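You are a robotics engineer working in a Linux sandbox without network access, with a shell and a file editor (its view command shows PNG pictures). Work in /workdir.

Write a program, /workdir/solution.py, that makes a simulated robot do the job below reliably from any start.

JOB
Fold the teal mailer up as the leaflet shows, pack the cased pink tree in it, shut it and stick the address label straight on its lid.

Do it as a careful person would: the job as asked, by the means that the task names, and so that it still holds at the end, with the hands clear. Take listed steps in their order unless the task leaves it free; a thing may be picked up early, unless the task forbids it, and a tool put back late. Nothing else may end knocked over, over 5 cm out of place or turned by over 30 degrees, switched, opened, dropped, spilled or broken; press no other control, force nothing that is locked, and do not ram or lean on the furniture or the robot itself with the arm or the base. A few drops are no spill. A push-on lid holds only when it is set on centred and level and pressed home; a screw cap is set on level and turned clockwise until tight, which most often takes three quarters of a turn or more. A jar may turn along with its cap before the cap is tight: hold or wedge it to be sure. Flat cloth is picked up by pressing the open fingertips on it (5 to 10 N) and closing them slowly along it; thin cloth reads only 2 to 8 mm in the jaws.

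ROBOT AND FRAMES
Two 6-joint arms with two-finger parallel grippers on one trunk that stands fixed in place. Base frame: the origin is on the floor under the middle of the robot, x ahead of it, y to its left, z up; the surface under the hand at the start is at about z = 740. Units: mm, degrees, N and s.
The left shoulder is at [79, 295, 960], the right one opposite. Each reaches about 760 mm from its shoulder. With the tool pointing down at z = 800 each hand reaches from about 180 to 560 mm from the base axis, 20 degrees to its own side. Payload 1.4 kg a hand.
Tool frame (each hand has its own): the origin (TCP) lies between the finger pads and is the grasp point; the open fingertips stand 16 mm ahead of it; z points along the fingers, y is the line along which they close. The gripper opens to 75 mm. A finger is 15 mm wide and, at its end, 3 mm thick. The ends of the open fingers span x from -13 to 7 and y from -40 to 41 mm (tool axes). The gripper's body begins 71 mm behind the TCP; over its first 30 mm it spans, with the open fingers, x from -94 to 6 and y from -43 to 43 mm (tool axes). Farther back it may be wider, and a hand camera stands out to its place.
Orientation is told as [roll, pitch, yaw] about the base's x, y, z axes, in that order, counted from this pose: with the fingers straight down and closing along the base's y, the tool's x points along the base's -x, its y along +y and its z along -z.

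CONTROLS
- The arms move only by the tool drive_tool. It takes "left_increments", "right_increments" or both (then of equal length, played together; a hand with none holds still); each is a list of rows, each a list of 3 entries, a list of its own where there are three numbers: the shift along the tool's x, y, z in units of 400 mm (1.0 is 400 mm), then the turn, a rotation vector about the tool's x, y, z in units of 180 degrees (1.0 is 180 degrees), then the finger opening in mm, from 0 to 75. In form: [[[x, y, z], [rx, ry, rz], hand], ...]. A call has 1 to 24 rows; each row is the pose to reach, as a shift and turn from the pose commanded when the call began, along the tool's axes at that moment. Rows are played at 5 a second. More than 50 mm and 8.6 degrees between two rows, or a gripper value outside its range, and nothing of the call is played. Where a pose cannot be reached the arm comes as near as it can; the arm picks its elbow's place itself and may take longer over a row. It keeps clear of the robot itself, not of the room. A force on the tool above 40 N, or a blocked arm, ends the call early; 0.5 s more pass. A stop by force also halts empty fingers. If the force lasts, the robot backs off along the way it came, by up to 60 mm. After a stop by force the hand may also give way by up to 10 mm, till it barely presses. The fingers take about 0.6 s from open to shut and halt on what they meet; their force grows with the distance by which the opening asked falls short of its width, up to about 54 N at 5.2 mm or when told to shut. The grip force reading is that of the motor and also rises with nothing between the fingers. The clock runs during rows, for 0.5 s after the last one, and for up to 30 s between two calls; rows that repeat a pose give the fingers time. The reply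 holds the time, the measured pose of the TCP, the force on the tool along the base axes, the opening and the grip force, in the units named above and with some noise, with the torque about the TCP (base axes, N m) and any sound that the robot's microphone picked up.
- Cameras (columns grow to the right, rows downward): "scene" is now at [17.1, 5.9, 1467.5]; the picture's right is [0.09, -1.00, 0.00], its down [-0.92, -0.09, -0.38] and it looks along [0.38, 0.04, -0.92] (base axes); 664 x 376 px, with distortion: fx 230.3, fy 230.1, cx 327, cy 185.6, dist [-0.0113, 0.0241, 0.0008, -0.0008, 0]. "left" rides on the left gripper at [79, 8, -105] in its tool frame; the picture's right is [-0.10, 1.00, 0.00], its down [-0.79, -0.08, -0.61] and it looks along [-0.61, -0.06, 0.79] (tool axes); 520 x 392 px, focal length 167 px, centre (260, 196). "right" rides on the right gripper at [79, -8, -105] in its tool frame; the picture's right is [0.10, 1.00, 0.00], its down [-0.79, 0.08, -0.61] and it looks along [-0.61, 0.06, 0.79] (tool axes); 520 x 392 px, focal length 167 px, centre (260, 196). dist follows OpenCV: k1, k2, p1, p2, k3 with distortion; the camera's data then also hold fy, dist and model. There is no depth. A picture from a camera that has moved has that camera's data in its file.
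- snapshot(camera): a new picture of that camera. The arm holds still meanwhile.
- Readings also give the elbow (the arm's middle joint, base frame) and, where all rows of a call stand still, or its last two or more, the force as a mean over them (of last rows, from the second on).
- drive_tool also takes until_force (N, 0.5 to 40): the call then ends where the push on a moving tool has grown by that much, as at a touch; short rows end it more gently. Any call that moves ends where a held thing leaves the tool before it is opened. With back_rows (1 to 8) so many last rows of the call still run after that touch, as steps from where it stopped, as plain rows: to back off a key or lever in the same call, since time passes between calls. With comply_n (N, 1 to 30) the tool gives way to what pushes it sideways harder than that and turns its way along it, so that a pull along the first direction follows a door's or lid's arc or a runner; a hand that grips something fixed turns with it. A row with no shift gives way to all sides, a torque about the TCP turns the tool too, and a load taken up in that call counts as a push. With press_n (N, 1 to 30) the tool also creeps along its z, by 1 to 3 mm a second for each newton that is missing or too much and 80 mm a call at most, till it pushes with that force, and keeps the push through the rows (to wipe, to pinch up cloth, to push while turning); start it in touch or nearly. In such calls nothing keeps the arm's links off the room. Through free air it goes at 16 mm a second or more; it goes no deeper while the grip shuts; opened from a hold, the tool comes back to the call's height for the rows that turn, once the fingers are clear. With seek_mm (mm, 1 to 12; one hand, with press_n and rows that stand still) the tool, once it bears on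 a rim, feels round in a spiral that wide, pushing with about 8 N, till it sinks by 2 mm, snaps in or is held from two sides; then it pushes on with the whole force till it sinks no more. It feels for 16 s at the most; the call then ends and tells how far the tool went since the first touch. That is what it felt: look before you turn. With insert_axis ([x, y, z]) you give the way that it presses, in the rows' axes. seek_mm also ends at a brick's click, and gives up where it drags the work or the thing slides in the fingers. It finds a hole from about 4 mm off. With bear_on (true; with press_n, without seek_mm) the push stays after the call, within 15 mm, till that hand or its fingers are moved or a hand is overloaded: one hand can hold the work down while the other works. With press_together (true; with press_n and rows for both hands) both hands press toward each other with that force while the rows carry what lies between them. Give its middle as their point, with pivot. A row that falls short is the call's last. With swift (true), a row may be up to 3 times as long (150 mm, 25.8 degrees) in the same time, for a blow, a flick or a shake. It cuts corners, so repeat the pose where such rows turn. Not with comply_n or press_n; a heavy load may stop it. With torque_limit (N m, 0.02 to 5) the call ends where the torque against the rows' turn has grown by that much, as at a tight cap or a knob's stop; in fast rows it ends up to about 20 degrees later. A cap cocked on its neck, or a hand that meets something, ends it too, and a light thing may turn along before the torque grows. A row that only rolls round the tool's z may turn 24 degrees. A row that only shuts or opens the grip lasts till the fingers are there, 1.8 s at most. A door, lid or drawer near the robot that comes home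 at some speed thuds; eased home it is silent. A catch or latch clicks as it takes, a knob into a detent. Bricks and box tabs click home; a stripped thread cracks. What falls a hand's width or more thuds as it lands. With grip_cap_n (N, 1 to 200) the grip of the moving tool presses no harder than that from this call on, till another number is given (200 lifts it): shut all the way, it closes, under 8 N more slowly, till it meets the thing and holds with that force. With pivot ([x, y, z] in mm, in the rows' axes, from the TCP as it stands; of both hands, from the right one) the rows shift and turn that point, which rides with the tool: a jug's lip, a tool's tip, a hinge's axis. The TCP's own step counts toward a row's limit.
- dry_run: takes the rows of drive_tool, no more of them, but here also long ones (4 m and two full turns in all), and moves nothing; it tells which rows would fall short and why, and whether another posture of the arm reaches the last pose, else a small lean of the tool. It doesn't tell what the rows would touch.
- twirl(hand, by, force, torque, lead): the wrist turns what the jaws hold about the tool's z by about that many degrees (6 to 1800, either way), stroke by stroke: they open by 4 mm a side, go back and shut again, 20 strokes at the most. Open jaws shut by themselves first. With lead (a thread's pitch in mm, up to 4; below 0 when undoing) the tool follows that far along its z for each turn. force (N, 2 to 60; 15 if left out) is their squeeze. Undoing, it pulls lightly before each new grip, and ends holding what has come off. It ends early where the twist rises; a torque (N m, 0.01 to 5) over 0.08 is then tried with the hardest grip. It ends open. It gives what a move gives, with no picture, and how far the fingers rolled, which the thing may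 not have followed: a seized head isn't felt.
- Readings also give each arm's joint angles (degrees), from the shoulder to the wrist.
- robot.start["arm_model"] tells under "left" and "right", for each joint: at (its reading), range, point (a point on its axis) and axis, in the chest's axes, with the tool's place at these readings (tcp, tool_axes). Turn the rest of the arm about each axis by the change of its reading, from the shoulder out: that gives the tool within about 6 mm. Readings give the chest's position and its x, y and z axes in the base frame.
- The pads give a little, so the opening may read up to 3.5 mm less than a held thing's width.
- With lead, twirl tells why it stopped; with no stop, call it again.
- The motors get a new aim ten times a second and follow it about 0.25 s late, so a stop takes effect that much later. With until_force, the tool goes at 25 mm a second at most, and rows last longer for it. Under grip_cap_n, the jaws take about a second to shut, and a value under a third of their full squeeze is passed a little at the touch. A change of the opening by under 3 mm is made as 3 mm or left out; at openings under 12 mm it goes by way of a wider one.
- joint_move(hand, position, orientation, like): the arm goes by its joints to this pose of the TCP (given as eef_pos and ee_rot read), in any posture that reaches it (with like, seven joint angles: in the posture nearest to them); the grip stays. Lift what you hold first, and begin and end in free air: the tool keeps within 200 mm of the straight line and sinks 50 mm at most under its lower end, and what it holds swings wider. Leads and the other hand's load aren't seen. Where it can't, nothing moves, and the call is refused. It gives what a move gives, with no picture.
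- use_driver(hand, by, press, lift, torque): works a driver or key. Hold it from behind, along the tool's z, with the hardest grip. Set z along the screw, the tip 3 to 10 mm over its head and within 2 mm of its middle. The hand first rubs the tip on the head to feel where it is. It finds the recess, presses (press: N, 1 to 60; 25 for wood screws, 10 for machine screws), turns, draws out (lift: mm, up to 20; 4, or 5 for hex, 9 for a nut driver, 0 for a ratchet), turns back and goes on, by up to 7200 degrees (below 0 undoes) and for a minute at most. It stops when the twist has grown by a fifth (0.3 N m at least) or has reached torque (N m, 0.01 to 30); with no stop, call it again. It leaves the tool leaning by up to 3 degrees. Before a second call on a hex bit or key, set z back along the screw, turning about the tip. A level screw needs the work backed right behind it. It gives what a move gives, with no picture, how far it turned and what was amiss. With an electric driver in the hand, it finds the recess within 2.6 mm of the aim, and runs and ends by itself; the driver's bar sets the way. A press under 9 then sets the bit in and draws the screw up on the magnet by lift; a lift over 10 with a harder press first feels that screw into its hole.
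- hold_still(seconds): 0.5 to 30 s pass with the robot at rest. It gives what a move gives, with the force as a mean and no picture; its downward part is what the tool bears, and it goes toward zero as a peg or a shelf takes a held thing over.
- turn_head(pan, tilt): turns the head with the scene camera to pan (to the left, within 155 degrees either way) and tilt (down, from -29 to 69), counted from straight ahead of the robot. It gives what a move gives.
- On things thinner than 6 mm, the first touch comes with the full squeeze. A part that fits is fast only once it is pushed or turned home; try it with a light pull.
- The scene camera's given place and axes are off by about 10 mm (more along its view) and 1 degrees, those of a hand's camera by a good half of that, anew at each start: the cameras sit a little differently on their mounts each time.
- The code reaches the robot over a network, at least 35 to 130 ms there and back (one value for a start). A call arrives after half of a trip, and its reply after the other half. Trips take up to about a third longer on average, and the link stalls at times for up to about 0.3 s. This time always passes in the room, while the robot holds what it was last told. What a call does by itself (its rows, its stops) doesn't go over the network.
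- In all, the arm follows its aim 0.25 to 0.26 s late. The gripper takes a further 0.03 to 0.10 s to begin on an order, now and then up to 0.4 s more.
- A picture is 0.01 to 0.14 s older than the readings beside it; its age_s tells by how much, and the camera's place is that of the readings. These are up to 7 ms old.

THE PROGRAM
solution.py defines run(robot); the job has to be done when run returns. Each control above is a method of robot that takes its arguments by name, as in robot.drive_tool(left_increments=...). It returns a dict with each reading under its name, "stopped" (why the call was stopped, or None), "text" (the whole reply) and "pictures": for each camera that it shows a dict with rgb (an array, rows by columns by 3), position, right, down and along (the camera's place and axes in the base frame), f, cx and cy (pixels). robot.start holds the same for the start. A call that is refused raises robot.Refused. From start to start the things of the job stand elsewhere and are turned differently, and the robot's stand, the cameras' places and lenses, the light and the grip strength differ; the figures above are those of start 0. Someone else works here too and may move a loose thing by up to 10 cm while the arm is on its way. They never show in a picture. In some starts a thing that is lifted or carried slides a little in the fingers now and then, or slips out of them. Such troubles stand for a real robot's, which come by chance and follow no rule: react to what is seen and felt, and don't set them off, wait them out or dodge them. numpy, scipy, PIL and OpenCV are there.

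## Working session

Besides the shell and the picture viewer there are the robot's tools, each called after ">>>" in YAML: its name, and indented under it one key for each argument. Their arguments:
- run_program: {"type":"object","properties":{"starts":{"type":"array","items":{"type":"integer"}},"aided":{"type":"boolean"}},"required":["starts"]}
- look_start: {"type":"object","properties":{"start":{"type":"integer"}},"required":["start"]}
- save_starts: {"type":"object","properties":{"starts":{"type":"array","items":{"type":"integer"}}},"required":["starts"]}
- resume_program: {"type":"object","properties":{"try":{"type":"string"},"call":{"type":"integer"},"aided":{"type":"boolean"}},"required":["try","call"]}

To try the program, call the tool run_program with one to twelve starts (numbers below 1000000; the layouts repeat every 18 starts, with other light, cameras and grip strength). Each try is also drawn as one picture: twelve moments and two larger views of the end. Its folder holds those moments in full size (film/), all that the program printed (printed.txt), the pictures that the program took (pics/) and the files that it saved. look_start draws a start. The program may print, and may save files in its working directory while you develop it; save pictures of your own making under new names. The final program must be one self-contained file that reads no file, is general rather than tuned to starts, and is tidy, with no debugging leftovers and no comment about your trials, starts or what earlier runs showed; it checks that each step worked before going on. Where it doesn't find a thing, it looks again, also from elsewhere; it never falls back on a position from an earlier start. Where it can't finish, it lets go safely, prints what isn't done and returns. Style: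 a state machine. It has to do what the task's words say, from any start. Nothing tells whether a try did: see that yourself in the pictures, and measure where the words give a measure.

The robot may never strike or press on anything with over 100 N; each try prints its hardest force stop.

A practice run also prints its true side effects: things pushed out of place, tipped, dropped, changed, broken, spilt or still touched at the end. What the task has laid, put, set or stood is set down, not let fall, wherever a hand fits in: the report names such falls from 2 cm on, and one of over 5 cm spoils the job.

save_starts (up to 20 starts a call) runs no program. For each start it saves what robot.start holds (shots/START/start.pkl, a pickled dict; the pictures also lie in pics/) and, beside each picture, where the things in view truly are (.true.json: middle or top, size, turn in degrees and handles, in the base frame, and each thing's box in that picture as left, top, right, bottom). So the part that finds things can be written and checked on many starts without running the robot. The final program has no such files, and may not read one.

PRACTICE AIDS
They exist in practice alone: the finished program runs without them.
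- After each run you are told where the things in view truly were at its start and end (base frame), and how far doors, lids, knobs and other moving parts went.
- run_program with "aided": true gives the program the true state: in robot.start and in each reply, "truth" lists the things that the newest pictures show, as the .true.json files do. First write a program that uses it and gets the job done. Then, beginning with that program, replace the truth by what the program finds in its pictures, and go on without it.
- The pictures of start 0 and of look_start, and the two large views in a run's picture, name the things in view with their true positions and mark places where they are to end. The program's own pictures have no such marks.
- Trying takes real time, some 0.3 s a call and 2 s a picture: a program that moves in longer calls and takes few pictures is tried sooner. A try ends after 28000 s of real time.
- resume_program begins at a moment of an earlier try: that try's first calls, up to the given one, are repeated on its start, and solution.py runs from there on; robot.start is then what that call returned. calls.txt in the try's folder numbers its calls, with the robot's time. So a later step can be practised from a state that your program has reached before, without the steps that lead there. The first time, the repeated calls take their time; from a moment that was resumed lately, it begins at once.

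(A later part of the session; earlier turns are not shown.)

```bash
cd /workdir; ls runs/105_start3 | head -50; cat runs/105_start3/printed.txt | cut -c1-260 | head -60; cat dev/job.py
```

```text
calls.txt
ck0.pkl
ck1017.pkl
ck1078.pkl
ck1163.pkl
ck1224.pkl
ck148.pkl
ck16.pkl
ck179.pkl
ck218.pkl
ck255.pkl
ck272.pkl
ck308.pkl
ck363.pkl
ck414.pkl
ck441.pkl
ck468.pkl
ck47.pkl
ck483.pkl
ck550.pkl
ck580.pkl
ck62.pkl
ck631.pkl
ck663.pkl
ck695.pkl
ck72.pkl
ck727.pkl
ck787.pkl
ck834.pkl
ck850.pkl
ck888.pkl
ck905.pkl
ck942.pkl
ck95.pkl
ck960.pkl
film
film.png
fit017.jpg
fit017.pkl
fit019.jpg
fit019.pkl
fit021.jpg
fit021.pkl
fit023.jpg
fit023.pkl
fit025.jpg
fit025.pkl
fit027.jpg
fit027.pkl
fit029.jpg
0-16 [0] find where the cameras sit: True |  | box 270 54 -13 est 0 0 0 22s
16-47 [1] survey the table: True |  | box 270 54 -13 est 268 51 -13 59s
47-55 [2] make room: TROUBLE |  | box 270 54 -13 est 268 51 -13 13s
make room: the fingers have missed the case
62-68 [2] make room: TROUBLE |  | box 270 54 -13 est 268 50 -13 7s
make room: no hand can move the case
  case to [605. 415.  75.] [603.0, 414.0, 760.0]
72-95 [2] make room: True |  | box 270 54 -13 est 268 50 -13 44s
  spot [360. 120.  10.] 43s
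  advance 117 5 True [366. 119.  11.] 82s
  use ll 2 [[0, -1, -2], [0, -1, 47]] at [367. 120.  11.] 135s
95-148 [3] lift the left edge: True | Linner 24/23 | box 369 119 11 est 368 117 11 195s
  use rr 3 [[0, -17, 2], [0, -17, -47]] at [368. 117.  11.] 0s
  STOP 171 stopped in row 3 (right hand): the held thing left the tool; the commanded pose is now the measured one
148-179 [4] lift the right edge: True | Rinner ?/25 | box 369 121 11 est 368 117 11 69s
  use ll 2 [[-90, -1, 3], [-90, -1, -47]] hold bottom 64 6 at [368. 117.  11.] 6s
  STOP 208 stopped in row 4 (left hand): the held thing left the tool; the commanded pose is now the measured one
179-218 [5] crease the front wall: False | front ?/23 | box 369 122 11 est 367 118 11 112s
  use ll 2 [[-90, -25, 3], [-90, -25, -47]] hold bottom 0 7 at [367. 118.  11.] 8s
  STOP 244 stopped in row 3 (left hand): the held thing left the tool; the commanded pose is now the measured one
218-255 [5] crease the front wall: True | front ?/43 | box 369 122 10 est 368 118 10 112s
  use ll 4 [[-90, -25, 15], [-90, -25, 4]] at [368. 118.  10.] 0s
255-272 [6] raise the front wall: True | front ?/80 | box 369 116 10 est 368 113 10 69s
  use ll 2 [[-86, -1, -2], [-86, -1, 47]] hold bottom 64 6 at [368. 113.  10.] 7s
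272-308 [7] crease the back wall: True | back ?/14 | box 369 116 11 est 368 114 11 108s
  spot [340. 160. -10.] 38s
  advance 322 4 True [340. 160. -10.] 42s
  use rr 8 [[29, -17, 61], [83, -73, 16]] hold bottom 0 6 at [338. 159. -10.] 201s
308-363 [8] raise the back wall: True | back ?/63 Rwing ?/5 | box 335 162 -12 est 333 158 -11 326s
  spot [280. 120. -20.] 28s
  advance 378 4 True [280. 120. -20.] 45s
  use rr 4 [[30, 20, 60], [45, 0, 60]] hold bottom 44 5 at [279. 119. -20.] 122s
363-414 [9] set the back wall: False |  | box 270 124 -24 est 269 121 -24 207s
  use rr 4 [[30, 20, 60], [30, 20, 60]] hold bottom 44 5 at [269. 121. -24.] 11s
414-441 [9] set the back wall: False |  | box 262 126 -27 est 260 122 -27 91s
  use rr 4 [[30, 20, 60], [30, 20, 60]] hold bottom 44 5 at [260. 122. -27.] 14s
441-468 [9] set the back wall: False |  | box 262 126 -26 est 260 123 -26 108s
  spot [400.  20.  30.] 16s
  STOP 477 stopped in row 2 (left hand): the force on the tool passed its limit at 45 N (the readings are from after the stop); the commanded pose is now the measured one
468-477 [10] fold in the left back ear: TROUBLE | front 93/79 back 57/59 lid -1/5 Linner 24/28 Rfear -94/-1 Rwing ?/8 | box 258 113 -13 est 261 123 -26 87s
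fold in the left back ear: a move ended early: stopped in row 2 (left hand): the force on the tool passed its limit at 45 N (the readings are from after the stop); the commanded pose is now the measured one
  !! 479 left hand out of reach, approached as far as the arm can: row 1 (row 1: the arm can't take that pose from this posture; short by 0.0 mm and 4.0 degrees)
  spot [400.  20.  30.] 11s
  advance 497 7 False [339.  81.  10.] 46s
  advance 516 4 True [400.  20.  30.] 37s
  use ll 0 [[-30, 0, -60], [0, -20, -50]] hold bottom 64 6 at [403.  19.  30.] 123s
483-550 [10] fold in the left back ear: True | front ?/82 lid ?/-2 Lbear ?/77 Linner 24/25 Rwing ?/5 | box 405 22 30 est 403 19 30 192s
  use ll 2 [[-135, 10, 20], [-150, -40, 40]] hold bottom 64 6 at [403.  19.  30.] 5s
550-580 [11] fold in the left front ear: True | Lfear ?/76 | box 405 21 30 est 403 18 30 81s
  spot [440. 160. -30.] 17s
  advance 596 8 True [440. 160. -30.] 50s
  use rr 0 [[30, 0, 60], [0, -20, 60]] hold bottom 64 6 at [438. 158. -30.] 86s
580-631 [12] fold in the right back ear: True | front 82/83 Lfear 77/77 Rbear ?/78 | box 440 162 -30 est 437 158 -30 158s
  use rr 3 [[165, 10, -30], [165, -30, -50]] hold bottom 64 6 at [437. 158. -30.] 5s
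631-663 [13] fold in the right front ear: False |  | box 440 162 -30 est 438 158 -30 86s
  use rr 3 [[165, 10, -30], [165, -30, -50]] hold bottom 64 6 at [438. 158. -30.] 4s
663-695 [13] fold in the right front ear: True | front 76/78 Rfear ?/77 | box 440 162 -30 est 439 159 -30 97s
  use rr 2 [[-30, 50, 30], [-30, 50, 30]] hold front 26 20 at [439. 159. -30.] 9s
695-727 [14] straighten the back wall: False | front 81/81 back ?/63 | box 439 162 -31 est 436 159 -30 111s
  spot [400.   0. -20.] 1s
"logging wrapper round the whole job"
from h import *
import h, l_job, traceback
from l_job import *
VERB[0]=0
def ypr(M): return Rotation.from_matrix((M@DOWN)[...,:3,:3]).as_euler('ZXY',degrees=True)[...,[0,2,1]].round().astype(int).tolist()
def mock(b): return getattr(b.robot.r,'mock',0) is True
def wrapm(cls,name,post=None,pre=None):
    f=getattr(cls,name)
    def g(s,*a,**k):
        t=time.time()
        if pre: pre(s,*a)
        r=f(s,*a,**k)
        if post: post(s,r,time.time()-t,*a)
        return r
    setattr(cls,name,g)
wrapm(Mover,'best_spot',lambda s,r,t,*a:print('  spot',SPOTS[r],f'{t:.0f}s'))
wrapm(Mover,'arrange',lambda s,p,t,*a:print('  use',p.hand[0]+p.side[0],f'{p.slack:.0f}',ypr(p.local[[1,-1]]),*(('hold',p.holder.path.touching[0],int(p.holder.path.gaps[0]),f'{p.holder.slack:.0f}') if p.holder else ()),'at',spot(s.belief.box).round(),f'{t:.0f}s'))
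wrapm(Mover,'advance',lambda s,r,t,B:print('  advance',s.robot.n,len(B),r,spot(s.belief.box).round(),f'{t:.0f}s'))
wrapm(CaseHandler,'move_case',lambda s,r,t,P:print('  case to',spot(P).round(),s.robot.truth.get('cased pink tree',{}).get('centre')))
def wrench(b,h,point):
    "force and moment that the tool exerts at a point, from the joints' deflection"
    a=b.arms[h]; L=levers(h,a.q,apply(forward(h,a.q),point)); L2=[levers(h,a.q,apply(forward(h,a.q),point)+1000*e)-L for e in np.eye(3)]
    return np.linalg.solve(np.c_[L,np.stack([L2[1][:,2],L2[2][:,0],L2[0][:,1]],1)],a.load)
def fm(v,d=0): return ' '.join(f'{x:.{d}f}' for x in v)
def st(b,h):
    at=b.arms[h].contact; I=inv(b.belief.box); M=I@b.tool(h); A=I@b.aim(h); w=wrench(b,h,at); R=I[:3,:3]
    return f"{b.robot.n} {h[0]} [{fm(apply(M,at),1)}] err [{fm(apply(M,at)-apply(A,at),1)}] rot [{fm(rotvec(M@inv(A)))}] F [{fm(R@w[:3])}] gap {b.arms[h].gap:.0f}>{b.arms[h].opening} {b.robot.last[h+'_grasp_force']:.0f}N"
def log(*a):
    with open('log.txt','a') as f: print(*a,file=f)
_play=Body.play; WATCH=[]; ECHO=[0]
def play(s,tracks,*a,**k):
    fr=sys._getframe(1); names=[]
    while fr and len(names)<2:
        if fr.f_code.co_name not in ('go','move','trace','grip','follow','braced','g','<lambda>'): names.append(fr.f_code.co_name)
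        fr=fr.f_back
    try: return _play(s,tracks,*a,**k)
    finally:
        if not mock(s):
            for h in tracks:
                t=st(s,h)+' '+'<'.join(names); log(t)
                if ECHO[0] and names[0] not in('travel','settle'): print(t)
            if names[0] not in('travel','settle'):
                for c in WATCH: s.snapshot(c)
Body.play=play
def spy(b,hand,point,direction,dist=(90,130,170),avoid=None):
    "put a hand where its camera sees a point of the mailer from about a direction"
    P=apply(b.belief.box,point); D=unit(b.belief.box[:3,:3]@np.array(direction,float)); rng=np.random.default_rng(0); N=40000
    d=unit(D+.35*rng.normal(size=(N,3))); T=posed((0,0,0),rng.uniform(-180,180,N),rng.uniform(-75,75,N),rng.uniform(-75,75,N))
    C=T@b.arms[hand].mount; r=rng.choice(dist,N); T=shift(P+d*r[:,None]-C[:,:3,3])@T; C=T@b.arms[hand].mount
    u=apply(inv(C),P); x,y=u[:,0]/u[:,2],u[:,1]/u[:,2]; q=b.belief.joints(hand,T)
    k=np.flatnonzero((u[:,2]>0)&(abs(x)<1.2)&(y>-.95)&(y<.6)&((y<-.3)|(abs(x)>.7))&(joint_margin(q)>4))
    cl=b.clearance(hand,q[k],75).min(-1)
    if avoid: cl=np.minimum(cl,(ball_distance(b.belief.balls(hand,q[k],75)[0],*avoid)-RADII).min(-1)-10)
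    k=k[cl>12]; k=k[np.argmax(d[k]@D-r[k]/1000)]; print('spy',d[k]@D,r[k]); b.travel(hand,T[k],75)
def line(b):
    R=b.robot; T=R.truth; B=b.belief; out=[]
    tru={short(n):t['now'] for n,t in T.items() if 'now' in t and n in R.fresh}
    for p,a,l in zip(PANELS,B.folds,B.locked):
        n=short(p.name); t=tru.get(n); old=SEEN.get(n,(0,0))
        if abs(a-old[0])>3 or t is not None and abs(t-old[1])>3: out.append(f"{n} {'?' if t is None else round(t)}/{a:.0f}"); SEEN[n]=(a,old[1] if t is None else t)
    m=T.get('teal mailer') if 'teal mailer' in R.fresh else None
    return ' '.join(out)+(f" | box {m['centre'][0]:.0f} {m['centre'][1]:.0f} {wrap(m['yaw']+90):.0f}"+(f" TILT {m['tilt']}" if m['tilt']>1 else '') if m else ' |')+' est '+' '.join(f'{v:.0f}' for v in spot(B.box))
SEEN={}; STOP=[None]
class Halt(BaseException): pass
def logged(state):
    w=state.work
    def g(b):
        if state.name==STOP[0]: save(b); raise Halt
        n,t=b.robot.n,time.time(); save(b); r='TROUBLE'
        try: r=w(b); return r
        finally:
            log('##',b.robot.n,state.name,r)
            if b.robot.n>n or r is not True: print(f'{n}-{b.robot.n} [{b.index}] {state.name}: {r} |',line(b),f'{time.time()-t:.0f}s',flush=True)
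    state.work=g
for s in STATES: logged(s)
def save(b):
    if mock(b): return
    R=b.robot; b.robot=None; pickle.dump(b,open(f'ck{R.n}.pkl','wb')); b.robot=R
def go(b,stop=None):
    STOP[0]=stop
    try: b.run()
    except Halt: print('halt',b.robot.n)
def resume(robot,run,n,index=None,stop=None):
    b=ready(robot,run,n,index); go(b,stop); return b
def ready(robot,run,n,index=None):
    b=load(robot,run,n)
    if run<'096': B=b.belief; B.anchor=B.anchor@nudge(B.x[B.BOX]); B.x[B.BOX]=0
    if not isinstance(b,Job): b.__class__=Job; b.failures=Counter(); b.doubts=[]
    b.failures=Counter(); b.clicks=getattr(b,'clicks',0); b.shunned=[]; b.redo=set()
    if not hasattr(b.belief,'locked'): b.belief.locked=np.arange(len(PANELS))==0
    for s in SIDE: b.belief.locked[INDEX[s+' top']]=True
    for a in b.arms.values(): a.held=getattr(a,'held',np.zeros((0,4)))
    if getattr(b,'room',None) is None:
        _,name,v,_,_=pickle.load(open(glob.glob(f'/workdir/runs/{run}/scene1.pkl')[0],'rb')); b.room=Room(v,b.camera(name,v))
    if index is not None: b.index=index if isinstance(index,int) else [s.name for s in STATES].index(index)
    if mock(b):
        b.see=lambda n,c:b.room.tree; b.seek=lambda n:True; b.see_label=lambda:b.room.feeder
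        b.packed=lambda:b.room.tree is None or norm((inv(b.belief.box)@b.room.tree)[:2,3])<20
        b.label_on_lid=lambda c=iter([False]+9*[True]):b.park_both() or next(c)
        f=Hands.close_side; 
        for s in STATES:
            if getattr(s,'act',None) is f: s.act=lambda j,p:f(j,p) or True
    return b
def run(robot): go(Job(Logged(robot)))
```

```bash
cd /workdir; awk '$1>=340 && $1<=470' runs/105_start3/log.txt | grep -v 'travel\|settle' | cut -c1-170 | head -120
```

```text
340 r [115.7 -82.0 21.3] err [2.1 2.3 0.8] rot [0 -0 0] F [-7 -3 1] gap 0>2.2 42N take_card<roll
341 r [115.7 -82.0 21.3] err [2.1 2.3 0.8] rot [0 -0 0] F [-7 -3 1] gap 0>2.2 42N strive<roll
342 r [112.5 -81.7 30.1] err [2.8 2.5 0.9] rot [1 -1 0] F [-5 -2 2] gap 0>2.2 42N strive<roll
343 r [106.7 -82.5 38.2] err [2.2 1.9 1.3] rot [0 -1 0] F [-2 -1 1] gap 0>2.2 42N strive<roll
344 r [100.6 -83.4 44.6] err [2.2 1.1 1.1] rot [0 -0 -0] F [-3 -1 2] gap 0>2.2 42N strive<roll
345 r [93.0 -84.2 49.8] err [1.7 0.5 0.7] rot [0 0 -0] F [-5 -2 2] gap 0>2.2 42N strive<roll
346 r [86.1 -84.2 55.2] err [2.5 0.7 1.7] rot [0 0 -1] F [-5 -2 2] gap 0>2.2 42N strive<roll
347 r [77.4 -83.5 59.8] err [2.2 1.4 3.1] rot [0 0 -0] F [-6 -2 1] gap 0>2.2 42N strive<roll
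348 r [67.9 -83.6 62.2] err [1.5 1.4 3.7] rot [0 0 -0] F [-5 -1 1] gap 0>2.2 42N strive<roll
349 r [57.5 -83.4 63.2] err [0.1 1.6 4.3] rot [1 0 0] F [-4 -1 0] gap 0>2.2 42N strive<roll
350 r [45.8 -82.9 63.3] err [-2.1 2.1 5.4] rot [1 0 0] F [-2 1 -1] gap 0>2.2 42N strive<roll
351 r [35.5 -81.2 61.8] err [-3.2 3.8 6.5] rot [1 0 1] F [-2 1 -6] gap 0>2.2 42N strive<roll
352 r [24.4 -79.3 58.5] err [-5.7 5.7 7.2] rot [1 0 1] F [-2 1 -5] gap 0>2.2 42N strive<roll
354 r [76.4 -82.3 64.7] err [2.8 2.7 7.6] rot [1 -0 0] F [-1 1 -1] gap 0>2.2 42N roll<fold
355 r [75.8 -81.8 64.1] err [2.2 3.2 7.0] rot [1 -0 1] F [-1 0 -1] gap 36>36.2 0N roll<fold
356 r [79.1 -133.6 67.7] err [1.8 -0.3 -1.8] rot [0 -0 -0] F [-3 -2 3] gap 36>36.2 0N roll<fold
357 LOOK right 0.92 164 1.3s front 80/80 back 63/63 Linner 24/28 Rinner ?/25 Rwing 4/4 box 335 157 -12
359 l [6.2 134.5 19.1] err [-0.7 -1.0 -1.2] rot [-0 -0 0] F [1 1 3] gap 0>0.0 40N let_go<leave
363 LOOK scene left right 0.85 1238 3.7s front ?/81 back ?/63 Linner 24/25 Rinner ?/27 Rwing ?/5 box 333 158 -11
366 LOOK left 0.75 182 0.2s front 80/81 back 63/64 Linner 24/25 Rinner ?/27 Rwing ?/5 box 333 158 -11
369 l [-67.4 55.4 48.9] err [-0.3 1.5 -2.2] rot [0 -0 0] F [-0 -1 2] gap 26>26.0 0N take_card<steer
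370 l [-67.3 56.0 48.1] err [-0.3 2.2 -3.0] rot [0 -0 0] F [-1 -2 3] gap 12>12.2 0N take_card<steer
371 l [-66.6 55.5 48.5] err [0.4 1.6 -2.6] rot [0 -0 -0] F [0 -1 3] gap 0>2.5 52N take_card<steer
372 l [-92.5 15.3 50.7] err [2.3 1.4 -1.1] rot [0 -0 0] F [-3 -2 3] gap 0>2.5 52N steer<advance
376 l [-58.3 52.9 51.2] err [0.7 -0.3 -0.7] rot [0 0 -0] F [-1 0 1] gap 0>2.5 53N release<steer
377 l [-58.3 52.8 51.2] err [0.6 -0.4 -0.7] rot [0 0 -0] F [-1 0 1] gap 26>26.5 0N release<steer
378 l [-57.9 53.8 102.4] err [1.0 0.7 -1.5] rot [-0 -0 -0] F [0 -1 3] gap 26>26.5 0N release<steer
382 LOOK scene left right 0.77 1144 2.1s front ?/81 back ?/62 Linner 24/24 Rinner ?/26 Rwing ?/5 box 279 119 -20
385 LOOK left 0.85 99 0.3s front 80/78 back 61/61 lid 1/5 Linner 24/20 Rinner ?/26 Rwing ?/5 box 282 120 -19
387 l [2.0 124.8 5.0] err [0.3 -1.0 0.0] rot [-0 -0 -0] F [1 1 -1] gap 44>44.5 0N hold<fold
388 l [2.4 126.0 4.4] err [0.8 0.3 -0.6] rot [-0 -0 0] F [0 0 -20] gap 44>44.4 0N bear<hold
391 LOOK right 0.76 208 0.3s front 80/80 back 61/62 Linner 24/18 Rinner ?/26 Rwing 4/3 box 279 120 -19
397 l [5.0 126.5 4.6] err [0.9 0.2 -0.5] rot [-0 -0 0] F [0 -0 -20] gap 44>44.4 0N strive<poke
397 r [92.7 -30.5 46.3] err [1.6 0.5 -0.4] rot [-0 -0 -0] F [7 4 -1] gap 0>0.0 38N strive<poke
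398 l [4.9 126.1 4.5] err [0.8 -0.3 -0.5] rot [-0 -1 0] F [2 -1 -20] gap 44>44.4 0N strive<poke
398 r [78.3 -31.4 51.1] err [0.7 -0.4 -2.4] rot [-0 -0 -0] F [-7 -3 2] gap 0>0.0 38N strive<poke
399 l [5.3 125.5 4.5] err [1.2 -0.9 -0.5] rot [-0 -1 0] F [2 -0 -20] gap 44>44.4 0N strive<poke
399 r [62.5 -32.8 53.1] err [0.0 -1.5 -2.5] rot [-0 -0 -0] F [3 3 1] gap 0>0.0 38N strive<poke
400 l [5.2 125.4 4.4] err [1.1 -0.9 -0.6] rot [-1 -0 -0] F [1 -2 -19] gap 44>44.4 0N strive<poke
400 r [50.9 -31.0 52.5] err [3.2 0.6 -1.2] rot [0 -1 -0] F [-4 -1 0] gap 0>0.0 38N strive<poke
401 l [5.1 125.4 4.3] err [1.1 -0.9 -0.7] rot [-1 -0 -0] F [1 -1 -19] gap 44>44.4 0N strive<poke
401 r [48.4 -26.2 47.4] err [14.5 5.2 -0.7] rot [1 -3 -1] F [-7 -2 -1] gap 0>0.0 38N strive<poke
402 l [4.9 125.4 4.3] err [0.9 -0.9 -0.7] rot [-1 -1 -0] F [2 -3 -19] gap 44>44.5 0N strive<poke
402 r [45.6 -26.9 45.8] err [11.8 4.5 -2.2] rot [1 -3 -1] F [-5 0 -2] gap 0>0.0 38N strive<poke
403 l [5.0 125.1 4.3] err [1.0 -1.2 -0.7] rot [-1 -0 -1] F [1 -3 -18] gap 44>44.5 0N strive<poke
403 r [45.2 -27.5 45.4] err [11.6 3.9 -2.6] rot [1 -3 -1] F [-4 1 -2] gap 0>0.0 38N strive<poke
404 l [4.3 124.7 4.5] err [0.3 -1.6 -0.4] rot [-1 -1 -1] F [1 -2 -19] gap 44>44.7 1N strive<poke
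404 r [43.8 -26.8 30.5] err [21.6 4.7 -8.3] rot [1 -5 -2] F [-12 -3 -2] gap 0>0.0 38N strive<poke
406 l [4.5 124.6 4.7] err [0.6 -1.6 -0.3] rot [-1 -1 -1] F [-3 -2 -19] gap 44>44.7 1N poke<fold
406 r [78.2 -32.8 52.2] err [1.5 0.2 -1.4] rot [-0 -0 -0] F [1 1 -0] gap 0>0.0 38N poke<fold
407 r [99.8 -55.3 67.0] err [1.7 -0.8 -4.1] rot [-1 0 -0] F [-9 -5 2] gap 0>0.0 38N withdraw<poke
408 LOOK right 0.85 240 2.0s front 80/80 back 62/62 Linner 24/18 Rinner ?/26 Rwing 4/3 box 268 120 -24
410 l [7.2 128.1 20.6] err [2.8 -0.7 1.0] rot [-0 -1 0] F [1 2 1] gap 44>44.5 0N let_go<leave
414 LOOK scene left right 0.78 1182 4.2s front ?/81 back ?/63 Linner 24/24 Rinner ?/26 Rwing ?/4 box 269 121 -24
416 LOOK left 0.76 87 0.1s front 80/79 back 62/63 Linner 24/24 Rinner ?/25 Rwing ?/4 box 269 121 -24
418 l [1.1 125.8 4.8] err [-0.5 0.1 -0.2] rot [0 0 0] F [1 1 -2] gap 44>44.4 0N hold<fold
419 l [1.9 126.8 4.4] err [0.2 1.1 -0.6] rot [0 -0 -0] F [1 -0 -21] gap 44>44.4 0N bear<hold
421 LOOK right 0.78 197 0.7s front 80/87 back 62/62 Linner 24/24 Rinner ?/26 Rwing 4/4 box 266 121 -24
424 l [4.0 127.4 4.4] err [0.3 0.8 -0.4] rot [0 -0 -0] F [1 -0 -21] gap 44>44.4 0N strive<poke
424 r [91.7 -30.9 45.3] err [1.5 0.0 -2.0] rot [0 0 -0] F [-9 -5 3] gap 0>0.0 38N strive<poke
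425 l [4.4 126.9 4.3] err [0.7 0.3 -0.6] rot [-0 -1 -0] F [2 -1 -20] gap 44>44.4 0N strive<poke
425 r [77.2 -29.5 51.0] err [0.7 1.3 -1.8] rot [0 0 0] F [-7 -5 3] gap 0>0.0 38N strive<poke
426 l [4.2 126.9 4.2] err [0.5 0.4 -0.7] rot [-0 -0 -0] F [2 -1 -20] gap 44>44.4 0N strive<poke
426 r [62.2 -30.5 52.2] err [0.2 0.4 -2.4] rot [0 -0 -0] F [-4 -2 2] gap 0>0.0 38N strive<poke
427 l [4.1 127.1 4.3] err [0.5 0.5 -0.6] rot [-0 -1 0] F [3 -2 -20] gap 44>44.4 0N strive<poke
427 r [49.9 -29.9 50.8] err [2.9 0.7 -1.8] rot [0 -1 -0] F [-6 -2 0] gap 0>0.0 38N strive<poke
428 l [4.1 126.8 4.2] err [0.5 0.2 -0.6] rot [-0 -1 -0] F [3 -2 -20] gap 44>44.4 0N strive<poke
428 r [47.8 -24.8 45.3] err [14.2 5.4 -1.6] rot [2 -3 -1] F [-6 -1 -1] gap 0>0.0 38N strive<poke
429 l [3.9 126.5 4.2] err [0.3 -0.0 -0.7] rot [-0 -1 -1] F [4 -2 -20] gap 44>44.5 0N strive<poke
429 r [45.3 -26.5 43.1] err [11.7 3.9 -3.8] rot [1 -3 -1] F [-5 1 -2] gap 0>0.0 38N strive<poke
430 l [3.6 126.3 4.3] err [-0.0 -0.2 -0.6] rot [-0 -1 -1] F [3 -2 -20] gap 44>44.5 1N strive<poke
430 r [44.6 -23.2 30.0] err [22.5 7.5 -7.8] rot [1 -4 -2] F [-10 -1 -3] gap 0>0.0 38N strive<poke
431 r [51.2 -22.8 16.3] err [29.1 6.8 -21.4] rot [-0 -7 -3] F [-9 -2 -2] gap 0>0.0 38N poke<fold
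433 l [3.7 126.8 4.6] err [0.1 0.3 -0.2] rot [-0 -1 -1] F [0 -2 -20] gap 44>44.5 1N poke<fold
433 r [78.2 -31.1 50.2] err [2.2 0.6 -2.6] rot [-0 -1 -0] F [3 1 -1] gap 0>0.0 38N poke<fold
434 r [103.2 -50.9 65.5] err [2.6 -0.5 -3.7] rot [-1 -0 -0] F [-5 -3 2] gap 0>0.0 38N withdraw<poke
435 LOOK right 0.82 241 1.8s front 80/84 back 62/62 Lbear 0/-5 Linner 24/24 Rinner ?/27 Rwing 4/3 box 258 121 -27
437 l [6.7 129.9 20.3] err [1.5 0.0 0.7] rot [-0 -1 0] F [1 1 1] gap 44>44.5 0N let_go<leave
441 LOOK scene left right 0.78 1113 4.2s front ?/82 back ?/63 Linner 24/23 Rinner ?/26 Rwing ?/3 box 260 122 -27
443 LOOK left 0.89 106 0.5s front 79/77 back 62/61 lid -1/11 Linner 24/22 Rinner ?/26 Rwing ?/3 box 262 123 -26
445 l [1.6 125.4 5.3] err [-0.1 -0.3 0.3] rot [0 -0 -0] F [2 2 -2] gap 44>44.5 0N hold<fold
446 l [3.1 126.1 4.3] err [1.5 0.4 -0.7] rot [0 -0 -0] F [-0 1 -21] gap 44>44.5 0N bear<hold
448 LOOK right 0.81 222 0.7s front 79/85 back 62/62 Linner 24/21 Lwing 0/3 Rinner ?/26 Rwing 4/3 box 259 123 -26
451 l [4.6 127.3 4.2] err [1.5 0.5 -0.7] rot [0 -0 -0] F [-0 0 -21] gap 44>44.5 0N strive<poke
451 r [92.4 -30.3 45.3] err [2.0 0.2 -1.8] rot [-0 -0 0] F [-13 -8 3] gap 0>0.0 39N strive<poke
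452 l [4.6 126.8 4.2] err [1.6 -0.0 -0.7] rot [-0 -1 -0] F [0 -1 -20] gap 44>44.5 0N strive<poke
452 r [77.9 -31.3 51.5] err [1.4 -0.9 -1.1] rot [-0 0 0] F [-8 -3 2] gap 0>0.0 38N strive<poke
453 l [4.4 127.2 4.0] err [1.4 0.5 -0.9] rot [-0 -1 -0] F [1 -2 -19] gap 44>44.5 0N strive<poke
453 r [62.2 -31.6 52.9] err [0.5 -1.0 -1.7] rot [-0 0 -0] F [-3 -0 1] gap 0>0.0 38N strive<poke
454 l [4.5 126.9 4.0] err [1.5 0.1 -0.9] rot [-0 -0 -0] F [0 -2 -19] gap 44>44.5 0N strive<poke
454 r [50.8 -29.8 50.8] err [4.2 0.0 -1.8] rot [0 -1 -0] F [-6 -1 1] gap 0>0.0 38N strive<poke
455 l [4.4 126.7 4.0] err [1.4 -0.1 -0.8] rot [-0 -0 -0] F [1 -2 -19] gap 44>44.5 0N strive<poke
455 r [48.4 -24.6 44.3] err [15.0 5.3 -2.7] rot [1 -2 -2] F [-7 -0 -1] gap 0>0.0 38N strive<poke
456 l [4.4 126.8 3.9] err [1.4 0.1 -0.9] rot [-0 -1 -0] F [2 -3 -19] gap 44>44.5 0N strive<poke
456 r [47.3 -24.6 43.5] err [14.0 5.5 -3.5] rot [1 -3 -2] F [-8 -1 -2] gap 0>0.0 38N strive<poke
457 l [4.1 126.7 4.0] err [1.2 0.0 -0.8] rot [-0 -1 -0] F [2 -3 -19] gap 44>44.5 0N strive<poke
457 r [48.9 -16.8 34.6] err [27.2 13.2 -3.2] rot [2 -5 -3] F [-9 -1 -4] gap 0>0.0 38N strive<poke
458 r [56.0 -17.1 22.2] err [33.9 12.5 -15.5] rot [1 -8 -4] F [-8 0 -4] gap 0>0.0 38N poke<fold
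460 l [4.5 126.7 4.5] err [1.5 0.1 -0.4] rot [-0 -1 -0] F [-1 -3 -19] gap 44>44.5 0N poke<fold
460 r [79.2 -29.7 50.3] err [3.1 1.0 -2.4] rot [-0 -1 -0] F [-3 -2 0] gap 0>0.0 38N poke<fold
461 r [101.2 -49.5 65.6] err [0.5 -0.1 -3.5] rot [-0 -1 -0] F [3 1 1] gap 0>0.0 38N withdraw<poke
462 LOOK right 0.86 276 1.7s front ?/81 back 64/64 Linner 24/25 Lwing 0/3 Rinner ?/33 Rwing 4/3 box 258 122 -26
464 l [6.3 127.0 19.1] err [1.2 -1.1 -0.5] rot [-0 -0 0] F [1 2 2] gap 44>44.5 0N let_go<leave
468 LOOK scene left right 0.79 1080 4.7s front ?/81 back ?/63 Linner 24/24 Rinner ?/26 Rwing ?/4 box 260 123 -26
```

```bash
cd /workdir; cat runs/105_start12/printed.txt | cut -c1-200 | head -70; cat runs/105_start0/printed.txt | cut -c1-200 | head -60
```

```text
0-16 [0] find where the cameras sit: True |  | box 362 139 -15 est 0 0 0 22s
16-45 [1] survey the table: True |  | box 362 139 -15 est 369 133 -16 55s
  case to [605. 460.   0.] [591.0, 465.0, 760.0]
45-66 [2] make room: True |  | box 362 139 -15 est 370 133 -16 34s
  use ll 2 [[0, -1, -2], [0, -1, 47]] at [370. 133. -16.] 0s
  STOP 88 stopped in row 3 (left hand): the held thing left the tool; the commanded pose is now the measured one
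66-96 [3] lift the left edge: True | Linner 24/24 | box 362 135 -15 est 368 130 -16 67s
  spot [360. 100.  20.] 60s
  advance 117 4 True [360. 102.  18.] 69s
  use rr 2 [[0, -10, 3], [0, -10, -47]] at [361. 102.  18.] 138s
  STOP 145 stopped in row 3 (right hand): the held thing left the tool; the commanded pose is now the measured one
96-153 [4] lift the right edge: True | Rinner ?/25 | box 354 108 19 est 360 102 18 203s
  use ll 2 [[-90, -1, 3], [-90, -1, -47]] hold bottom 64 6 at [360. 102.  18.] 5s
153-191 [5] crease the front wall: False | front ?/22 | box 354 109 19 est 360 103 18 116s
  use ll 2 [[-90, -17, 3], [-90, -17, -47]] hold bottom 0 6 at [360. 103.  18.] 6s
  STOP 219 stopped in row 3 (left hand): the held thing left the tool; the commanded pose is now the measured one
191-230 [5] crease the front wall: True | front ?/42 | box 354 108 19 est 360 102 18 118s
  use ll 16 [[-90, -25, 15], [-90, -25, 4]] at [360. 102.  18.] 0s
230-248 [6] raise the front wall: True | front ?/82 | box 356 100 19 est 361 94 18 67s
  use ll 2 [[-86, -1, -2], [-86, -1, 47]] hold bottom 64 5 at [361.  94.  18.] 8s
248-287 [7] crease the back wall: True | back ?/13 | box 356 100 19 est 362 96 17 111s
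  use ll 0 [[-26, -14, -62], [-83, -73, -15]] hold bottom 0 6 at [362.  96.  17.] 55s
287-324 [8] raise the back wall: True | back ?/64 | box 348 98 21 est 355 93 20 190s
  use ll 0 [[-15, 20, -60], [-30, 0, -60]] hold bottom 0 6 at [355.  93.  20.] 13s
324-354 [9] set the back wall: True | back ?/80 | box 338 94 26 est 343 89 25 90s
  use ll 3 [[15, 30, -30], [60, 0, -40]] hold bottom 64 6 at [343.  89.  25.] 5s
354-383 [10] fold in the left back ear: True | back ?/74 Lbear 75/77 Linner 24/18 | box 338 94 26 est 343 87 25 89s
  spot [420. 140. -20.] 31s
  advance 396 6 True [420. 140. -20.] 45s
  use ll 3 [[120, 30, -20], [90, 30, 0]] hold bottom 64 6 at [418. 138. -20.] 98s
383-429 [11] fold in the left front ear: True | front ?/77 Lfear 76/77 Linner 24/22 Lwing ?/4 | box 412 145 -19 est 419 139 -21 175s
  use rr 2 [[0, 20, 40], [-15, -20, 50]] hold bottom 64 6 at [419. 139. -21.] 5s
429-460 [12] fold in the right back ear: True | Rbear ?/79 | box 412 145 -19 est 418 138 -21 83s
  use rr 3 [[150, 10, -30], [150, -40, -50]] hold bottom 64 6 at [418. 138. -21.] 5s
460-494 [13] fold in the right front ear: True | Rfear ?/76 | box 412 145 -19 est 419 138 -21 110s
  use rr 3 [[-15, 40, 50], [-15, 40, 50]] hold front 26 4 at [419. 138. -21.] 10s
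  STOP 504 stopped in row 2 (left hand): the force on the tool passed its limit at 40 N (the readings are from after the stop); the commanded pose is now the measured one
494-504 [14] straighten the back wall: TROUBLE | front 90/90 back 71/72 Rfear 76/77 Rbear 76/79 Rinner 25/25 | box 411 143 -19 est 419 138 -21 39s
straighten the back wall: a move ended early: stopped in row 2 (left hand): the force on the tool passed its limit at 40 N (the readings are from after the stop); the commanded pose is now the measure
  spot [440. 100.  10.] 2s
  advance 522 4 True [440. 100.  10.] 27s
  use ll 2 [[0, -22, -58], [0, -22, 2]] hold front 26 2 at [441. 103.  10.] 35s
511-565 [15] crease the top of the left side: True | front ?/80 Louter ?/23 Ltop 56/52 Linner 13/21 | box 428 110 12 est 434 102 11 231s
  use ll 18 [[0, -20, -42], [0, -20, 0]] hold front 26 3 at [434. 102.  11.] 0s
  !! 624 heard: click, click
565-636 [16] close the left side: True | front ?/89 back ?/85 Lfear 90/89 Lbear ?/90 Louter 90/90 Ltop 78/80 Linner 101/100 Rbear ?/84 | box 419 116 14 est 427 109 13 270s
636-636 [17] press the left side home: True |  | box 419 116 14 est 427 109 13 0s
  spot [400. 220.  40.] 4s
  advance 652 6 True [400. 220.  40.] 33s
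  use rr 2 [[0, -28, 58], [0, -28, -2]] hold front 26 1 at [406. 216.  40.] 42s
636-698 [18] crease the top of the right side: True | Lbear 90/90 Rfear ?/83 Rbear ?/74 Router ?/26 Rtop ?/67 Rinner ?/6 | box 398 224 43 est 406 219 41 237s
  use rr 8 [[0, -40, 42], [0, -40, 0]] hold front 26 8 at [406. 219.  41.] 0s
  !! 738 heard: click, click
698-750 [19] close the right side: True | Rfear ?/89 Rbear ?/89 Router ?/89 Rtop ?/80 Rinner ?/100 | box 401 225 42 est 410 219 41 194s
750-750 [20] press the right side home: True |  | box 401 225 42 est 410 219 41 0s
  spot [320. -40.  20.] 6s
   fit 754 left 0.56 77
  advance 764 10 True [320. -40.  20.] 36s
  use ll 3 [[-90, -20, 0], [-90, -20, 0]] at [325. -46.  20.] 52s
  case to [325. -46. 110.] [319.0, -37.0, 763.0]
750-794 [21] pack the tree: True | Rtop 81/80 | box 321 -40 21 est 324 -46 20 97s
  use ll 3 [[-75, -40, -40], [-75, -40, -30]] hold lid 34 2 at [324. -46.  20.] 2s
794-832 [22] bend the tuck flap: True | tuck ?/70 | box 312 -44 23 est 315 -48 21 108s
  use ll 3 [[30, 40, -40], [30, -10, -60]] hold tuck 30 6 at [315. -48.  21.] 2s
   fit 860 left 0.52 192
   fit 869 scene left right 0.59 652
832-869 [23] bend the left wing: True | Lwing ?/87 | box 310 -45 24 est 315 -52 22 104s
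  use rr 0 [[0, -10, 60], [-30, -10, 60]] hold tuck 30 6 at [315. -52.  22.] 2s
   fit 881 right 0.60 97
   fit 905 scene left right 0.59 640
0-16 [0] find where the cameras sit: True |  | box 306 104 29 est 0 0 0 21s
16-47 [1] survey the table: True |  | box 306 104 29 est 303 112 30 57s
47-53 [2] make room: TROUBLE |  | box 306 104 29 est 303 112 30 8s
make room: no hand can move the case
  spot [360. 100.  20.] 50s
  advance 78 3 True [361. 102.  19.] 69s
  use ll 2 [[0, -1, -2], [0, -1, 47]] at [360. 101.  19.] 129s
  STOP 103 stopped in row 3 (left hand): the held thing left the tool; the commanded pose is now the measured one
57-111 [3] lift the left edge: True | Linner 23/23 | box 363 88 18 est 362 98 19 192s
  use rr 2 [[0, -10, 3], [0, -10, -47]] at [362.  98.  19.] 0s
  STOP 134 stopped in row 3 (right hand): the held thing left the tool; the commanded pose is now the measured one
111-142 [4] lift the right edge: True | Rinner ?/26 | box 363 87 18 est 361 96 19 68s
  use ll 2 [[-90, -1, 3], [-90, -1, -47]] hold bottom 64 6 at [361.  96.  19.] 7s
142-180 [5] crease the front wall: False | front ?/18 | box 364 87 17 est 362 96 19 120s
  use ll 2 [[-90, -17, 3], [-90, -17, -47]] hold bottom 0 7 at [362.  96.  19.] 7s
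  STOP 209 stopped in row 3 (left hand): the held thing left the tool; the commanded pose is now the measured one
180-220 [5] crease the front wall: True | front ?/37 | box 368 89 17 est 366 97 19 115s
  use ll 10 [[-90, -25, 17], [-90, -25, 4]] at [366.  97.  19.] 0s
  STOP 228 stopped in row 1 (left hand): the held thing left the tool; the commanded pose is now the measured one
220-228 [6] raise the front wall: TROUBLE | front 41/37 Rinner 25/25 | box 374 88 19 est 366 97 19 12s
raise the front wall: a move ended early: stopped in row 1 (left hand): the held thing left the tool; the commanded pose is now the measured one
  use ll 6 [[-90, -35, 16], [-90, -35, 4]] at [372.  97.  21.] 0s
235-254 [6] raise the front wall: True | front ?/81 | box 376 79 19 est 374 88 20 71s
  use ll 2 [[-86, -1, -2], [-86, -1, 47]] hold bottom 64 6 at [374.  88.  20.] 7s
254-290 [7] crease the back wall: True | back ?/12 | box 376 78 19 est 373 89 21 100s
  use ll 9 [[-25, -12, -62], [-77, -69, -27]] hold bottom 64 3 at [373.  89.  21.] 57s
290-326 [8] raise the back wall: False | back ?/48 Lwing 6/7 | box 369 78 22 est 367 88 23 183s
  use ll 2 [[-67, -30, -39], [-83, -43, -14]] hold bottom 0 6 at [367.  88.  23.] 26s
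326-363 [8] raise the back wall: True | back ?/67 | box 367 78 22 est 365 88 24 137s
  use ll 4 [[-15, 20, -60], [-15, 20, -60]] hold bottom 44 5 at [365.  88.  24.] 12s
363-393 [9] set the back wall: False | back ?/77 lid ?/-11 | box 365 78 23 est 363 87 25 99s
  use ll 2 [[-15, 20, -60], [-15, 20, -60]] hold bottom 44 6 at [363.  87.  25.] 12s
393-422 [9] set the back wall: False | lid ?/-18 | box 364 78 23 est 361 87 25 86s
  spot [300. 140. -30.] 22s
  advance 439 6 True [300. 140. -30.] 54s
  use rr 2 [[45, 20, 60], [45, 10, 60]] hold bottom 44 6 at [296. 137. -31.] 117s
422-475 [9] set the back wall: True | front ?/84 back ?/82 Lbear ?/-3 Rfear ?/-6 Rbear ?/-6 | box 299 131 -33 est 296 137 -31 202s
  use ll 0 [[30, 20, -10], [75, 20, -30]] hold bottom 64 2 at [296. 137. -31.] 5s
475-506 [10] fold in the left back ear: True | back ?/78 Lbear ?/77 | box 299 131 -33 est 295 137 -31 90s
  use ll 3 [[120, 30, -20], [90, 30, 0]] hold bottom 64 5 at [295. 137. -31.] 7s
506-541 [11] fold in the left front ear: True | front ?/70 Lfear 94/95 | box 304 125 -37 est 301 132 -36 107s
  spot [460.   0. -60.] 19s
  advance 557 8 True [460.   0. -60.] 61s
  use rr 2 [[15, 10, 50], [0, -20, 50]] hold bottom 64 3 at [462.   1. -60.] 103s
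541-592 [12] fold in the right back ear: True | front ?/82 back ?/73 Linner ?/27 Rfear ?/-1 Rbear ?/79 | box 463 -9 -61 est 462 1 -60 178s
  use rr 2 [[150, 20, -40], [150, -40, -40]] hold bottom 64 3 at [462.   1. -60.] 5s
592-597 [13] fold in the right front ear: TROUBLE | front 81/80 back 72/73 lid -17/-18 Lbear 77/78 Rbear 78/79 | box 463 -9 -61 est 463 1 -60 20s
fold in the right front ear: no free way for the right hand
  use rr 3 [[180, 30, -10], [165, -30, -50]] hold bottom 64 4 at [462.   1. -60.] 5s
604-610 [13] fold in the right front ear: TROUBLE |  | box 463 -9 -61 est 463 0 -60 21s
fold in the right front ear: no free way for the right hand
  use rr 3 [[-150, 30, 10], [-150, 10, -40]] hold bottom 64 4 at [463.   1. -60.] 5s
617-623 [13] fold in the right front ear: TROUBLE |  | box 463 -9 -61 est 463 1 -60 22s
fold in the right front ear: no free way for the right hand
  use rr 3 [[165, 20, -30], [165, -30, -50]] hold bottom 64 4 at [463.   1. -60.] 5s
  !! 637 right hand out of reach, approached as far as the arm can: row 13 (row 13: the arm would meet the other arm; short by 28.0 mm and 8.0 degrees)
630-637 [13] fold in the right front ear: TROUBLE |  | box 463 -9 -61 est 463 1 -60 28s
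fold in the right front ear: a move ended early: out of reach
Not done: fold in the right front ear; straighten the back wall; crease the top of the left side; close the left side; press the left side home; crease the top of the right side; close the right side;
```

```bash
cd /workdir; for r in runs/09[0-9]_* runs/10[0-5]_*; do if grep -q 'the back wall' $r/printed.txt 2>/dev/null; then echo "== $r"; grep -B1 'raise the back wall\|set the back wall\|straighten the back' $r/printed.txt | grep -v '^--' | cut -c1-150; fi; done | head -120
```

```text
== runs/094_start0
  use ll 3 [[-50, -16, -71], [-84, -52, -26]] hold bottom 3 at [439.  35.  62.] 30s
342-378 [8] raise the back wall: False | front ?/81 back ?/48 Rtop ?/3 Rinner ?/20 | box 436 20 63 est 436 33 64 129s
  use rr 2 [[90, -70, 46], [90, -70, 5]] hold bottom 6 at [380. 175. -10.] 171s
378-441 [8] raise the back wall: True | back ?/79 | box 379 165 -12 est 378 175 -10 272s
  use rr 3 [[0, 20, 60], [0, 20, 60]] hold bottom 6 at [378. 175. -10.] 8s
441-475 [9] set the back wall: True | back ?/86 Lbear ?/-9 Rbear ?/-8 | box 379 165 -12 est 378 176 -10 71s
  use rr 3 [[0, 20, 60], [0, 20, 60]] hold front 9 at [381. 176. -11.] 4s
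600-635 [14] straighten the back wall: True | front ?/85 back ?/86 | box 386 164 -13 est 384 175 -11 87s
== runs/094_start7
293-315 [5] crease the front wall: False | Linner 24/17 Rtop ?/7 | box 368 76 -5 est 376 65 -4 28s
Not done: crease the front wall; raise the front wall; crease the back wall; raise the back wall; set the back wall; fold in the left back ear; fold i
== runs/103_start0
  use ll 13 [[-27, -10, -62], [-77, -64, -28]] hold bottom 7 at [365.  93.  25.] 16s
342-360 [8] raise the back wall: TROUBLE | front 80/79 back 15/14 Rinner 25/26 | box 371 84 22 est 365 93 25 61s
raise the back wall: the fingers have missed the card
  use ll 7 [[-25, -8, -62], [-76, -63, -31]] hold bottom 7 at [368.  94.  24.] 15s
371-389 [8] raise the back wall: TROUBLE | lid -2/-3 | box 371 85 22 est 368 94 24 62s
raise the back wall: the fingers have missed the card
  use ll 6 [[-25, -8, -62], [-76, -63, -31]] hold bottom 7 at [369.  94.  24.] 16s
400-417 [8] raise the back wall: TROUBLE |  | box 372 85 22 est 369 94 24 62s
raise the back wall: the fingers have missed the card
  use ll 6 [[-25, -7, -62], [-76, -63, -31]] hold bottom 7 at [369.  95.  24.] 17s
428-446 [8] raise the back wall: TROUBLE |  | box 372 85 23 est 369 95 24 58s
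raise the back wall: the fingers have missed the card
  use ll 5 [[-24, -7, -62], [-76, -63, -31]] hold bottom 7 at [369.  94.  24.] 15s
457-477 [8] raise the back wall: TROUBLE |  | box 372 85 23 est 369 95 24 56s
raise the back wall: the fingers have missed the card
Not done: raise the back wall; set the back wall; fold in the left back ear; fold in the left front ear; fold in the right back ear; fold in the right
== runs/103_start3
  use ll 14 [[-25, -13, -62], [-77, -69, -28]] hold bottom 7 at [364.  56.  20.] 16s
318-335 [8] raise the back wall: TROUBLE | front 80/80 back 14/13 Rinner 24/23 | box 365 60 20 est 364 56 20 58s
raise the back wall: the fingers have missed the card
  use ll 14 [[-24, -11, -63], [-77, -69, -28]] hold bottom 7 at [364.  56.  20.] 16s
346-362 [8] raise the back wall: TROUBLE |  | box 369 59 18 est 364 56 20 59s
raise the back wall: the fingers have missed the card
  use ll 11 [[-23, -10, -63], [-77, -68, -29]] hold bottom 7 at [368.  55.  18.] 15s
373-392 [8] raise the back wall: TROUBLE |  | box 369 59 18 est 368 56 18 60s
raise the back wall: the fingers have missed the card
  use ll -0 [[-23, -10, -63], [-83, -73, -17]] hold bottom 6 at [369.  55.  18.] 15s
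403-422 [8] raise the back wall: TROUBLE | Rtop 0/2 | box 369 59 18 est 368 56 18 60s
raise the back wall: the fingers have missed the card
  use ll -0 [[-23, -11, -63], [-83, -73, -17]] hold bottom 6 at [368.  55.  18.] 16s
433-452 [8] raise the back wall: TROUBLE |  | box 369 59 18 est 368 56 18 56s
raise the back wall: the fingers have missed the card
Not done: raise the back wall; set the back wall; fold in the left back ear; fold in the left front ear; fold in the right back ear; fold in the right
== runs/103_start5
  use rr 8 [[26, -14, 62], [83, -73, 15]] hold bottom 6 at [379. 118. -10.] 122s
283-327 [8] raise the back wall: TROUBLE | back 14/14 | box 385 121 -8 est 379 119 -10 165s
raise the back wall: the fingers have missed the card
  use rr -0 [[25, -13, 62], [83, -73, 16]] hold bottom 6 at [381. 119.  -8.] 14s
338-380 [8] raise the back wall: True | back ?/63 Rinner ?/30 Rwing ?/5 | box 378 120 -10 est 376 119 -10 155s
  use rr 1 [[-15, 40, 50], [-15, 30, 50]] hold bottom 6 at [376. 119. -10.] 4s
380-413 [9] set the back wall: False | front ?/62 Linner 24/24 Rfear ?/6 | box 353 125 -20 est 349 123 -20 93s
  STOP 436 stopped in row 3 (right hand): the force on the tool passed its limit at 40 N (the readings are from after the stop); the commanded pose is
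413-436 [9] set the back wall: TROUBLE | front ?/83 back 61/61 Ltop 1/10 Linner 24/17 Rfear ?/15 Rwing 5/5 | box 329 132 -30 est 348 123 -20 56s
set the back wall: a move ended early: stopped in row 3 (right hand): the force on the tool passed its limit at 40 N (the readings are from after the 
  use rr 4 [[30, 20, 60], [30, 20, 60]] hold bottom 6 at [324. 130. -30.] 4s
448-478 [9] set the back wall: False | Linner 24/12 Rfear ?/-5 Rtop ?/8 Rinner ?/14 | box 302 143 -42 est 297 142 -42 89s
621-652 [13] fold in the right front ear: True | front ?/77 Ltop 1/1 Rfear ?/77 | box 416 86 -33 est 412 83 -33 87s
652-652 [14] straighten the back wall: TROUBLE |  | box 416 86 -33 est 412 83 -33 8s
straighten the back wall: there is no place where the hands can do it
== runs/103_start7
  use ll 10 [[-27, -10, -62], [-77, -64, -28]] hold bottom 6 at [386.  75.  23.] 15s
472-511 [8] raise the back wall: False | back ?/49 Lwing 7/8 | box 377 64 24 est 381 74 25 123s
  use ll 3 [[-79, -38, -39], [-87, -44, -14]] hold bottom 7 at [381.  74.  25.] 10s
511-551 [8] raise the back wall: True | back ?/66 Lwing 4/4 | box 377 64 24 est 381 74 25 123s
  use ll 4 [[-15, 20, -60], [-15, 20, -60]] hold bottom 6 at [381.  74.  25.] 4s
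551-584 [9] set the back wall: True | back ?/84 Lbear ?/-5 Rbear ?/-4 | box 376 64 24 est 379 74 26 80s
  use rr 3 [[0, 20, 60], [0, 20, 60]] hold front 9 at [440.  39. -20.] 3s
730-768 [14] straighten the back wall: True | front ?/81 back ?/85 | box 439 28 -22 est 443 39 -20 109s
== runs/105_start0
  use ll 9 [[-25, -12, -62], [-77, -69, -27]] hold bottom 64 3 at [373.  89.  21.] 57s
290-326 [8] raise the back wall: False | back ?/48 Lwing 6/7 | box 369 78 22 est 367 88 23 183s
  use ll 2 [[-67, -30, -39], [-83, -43, -14]] hold bottom 0 6 at [367.  88.  23.] 26s
326-363 [8] raise the back wall: True | back ?/67 | box 367 78 22 est 365 88 24 137s
  use ll 4 [[-15, 20, -60], [-15, 20, -60]] hold bottom 44 5 at [365.  88.  24.] 12s
363-393 [9] set the back wall: False | back ?/77 lid ?/-11 | box 365 78 23 est 363 87 25 99s
  use ll 2 [[-15, 20, -60], [-15, 20, -60]] hold bottom 44 6 at [363.  87.  25.] 12s
393-422 [9] set the back wall: False | lid ?/-18 | box 364 78 23 est 361 87 25 86s
  use rr 2 [[45, 20, 60], [45, 10, 60]] hold bottom 44 6 at [296. 137. -31.] 117s
422-475 [9] set the back wall: True | front ?/84 back ?/82 Lbear ?/-3 Rfear ?/-6 Rbear ?/-6 | box 299 131 -33 est 296 137 -31 202s
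fold in the right front ear: a move ended early: out of reach
Not done: fold in the right front ear; straighten the back wall; crease the top of the left side; close the left side; press the left side home; creas
== runs/105_start12
  use ll 0 [[-26, -14, -62], [-83, -73, -15]] hold bottom 0 6 at [362.  96.  17.] 55s
287-324 [8] raise the back wall: True | back ?/64 | box 348 98 21 est 355 93 20 190s
  use ll 0 [[-15, 20, -60], [-30, 0, -60]] hold bottom 0 6 at [355.  93.  20.] 13s
324-354 [9] set the back wall: True | back ?/80 | box 338 94 26 est 343 89 25 90s
  STOP 504 stopped in row 2 (left hand): the force on the tool passed its limit at 40 N (the readings are from after the stop); the commanded pose is 
494-504 [14] straighten the back wall: TROUBLE | front 90/90 back 71/72 Rfear 76/77 Rbear 76/79 Rinner 25/25 | box 411 143 -19 est 419 138 -21 39s
straighten the back wall: a move ended early: stopped in row 2 (left hand): the force on the tool passed its limit at 40 N (the readings are from afte
== runs/105_start3
  use rr 8 [[29, -17, 61], [83, -73, 16]] hold bottom 0 6 at [338. 159. -10.] 201s
308-363 [8] raise the back wall: True | back ?/63 Rwing ?/5 | box 335 162 -12 est 333 158 -11 326s
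  use rr 4 [[30, 20, 60], [45, 0, 60]] hold bottom 44 5 at [279. 119. -20.] 122s
363-414 [9] set the back wall: False |  | box 270 124 -24 est 269 121 -24 207s
  use rr 4 [[30, 20, 60], [30, 20, 60]] hold bottom 44 5 at [269. 121. -24.] 11s
414-441 [9] set the back wall: False |  | box 262 126 -27 est 260 122 -27 91s
  use rr 4 [[30, 20, 60], [30, 20, 60]] hold bottom 44 5 at [260. 122. -27.] 14s
441-468 [9] set the back wall: False |  | box 262 126 -26 est 260 123 -26 108s
  use rr 2 [[-30, 50, 30], [-30, 50, 30]] hold front 26 20 at [439. 159. -30.] 9s
695-727 [14] straighten the back wall: False | front 81/81 back ?/63 | box 439 162 -31 est 436 159 -30 111s
== runs/105_start5
```

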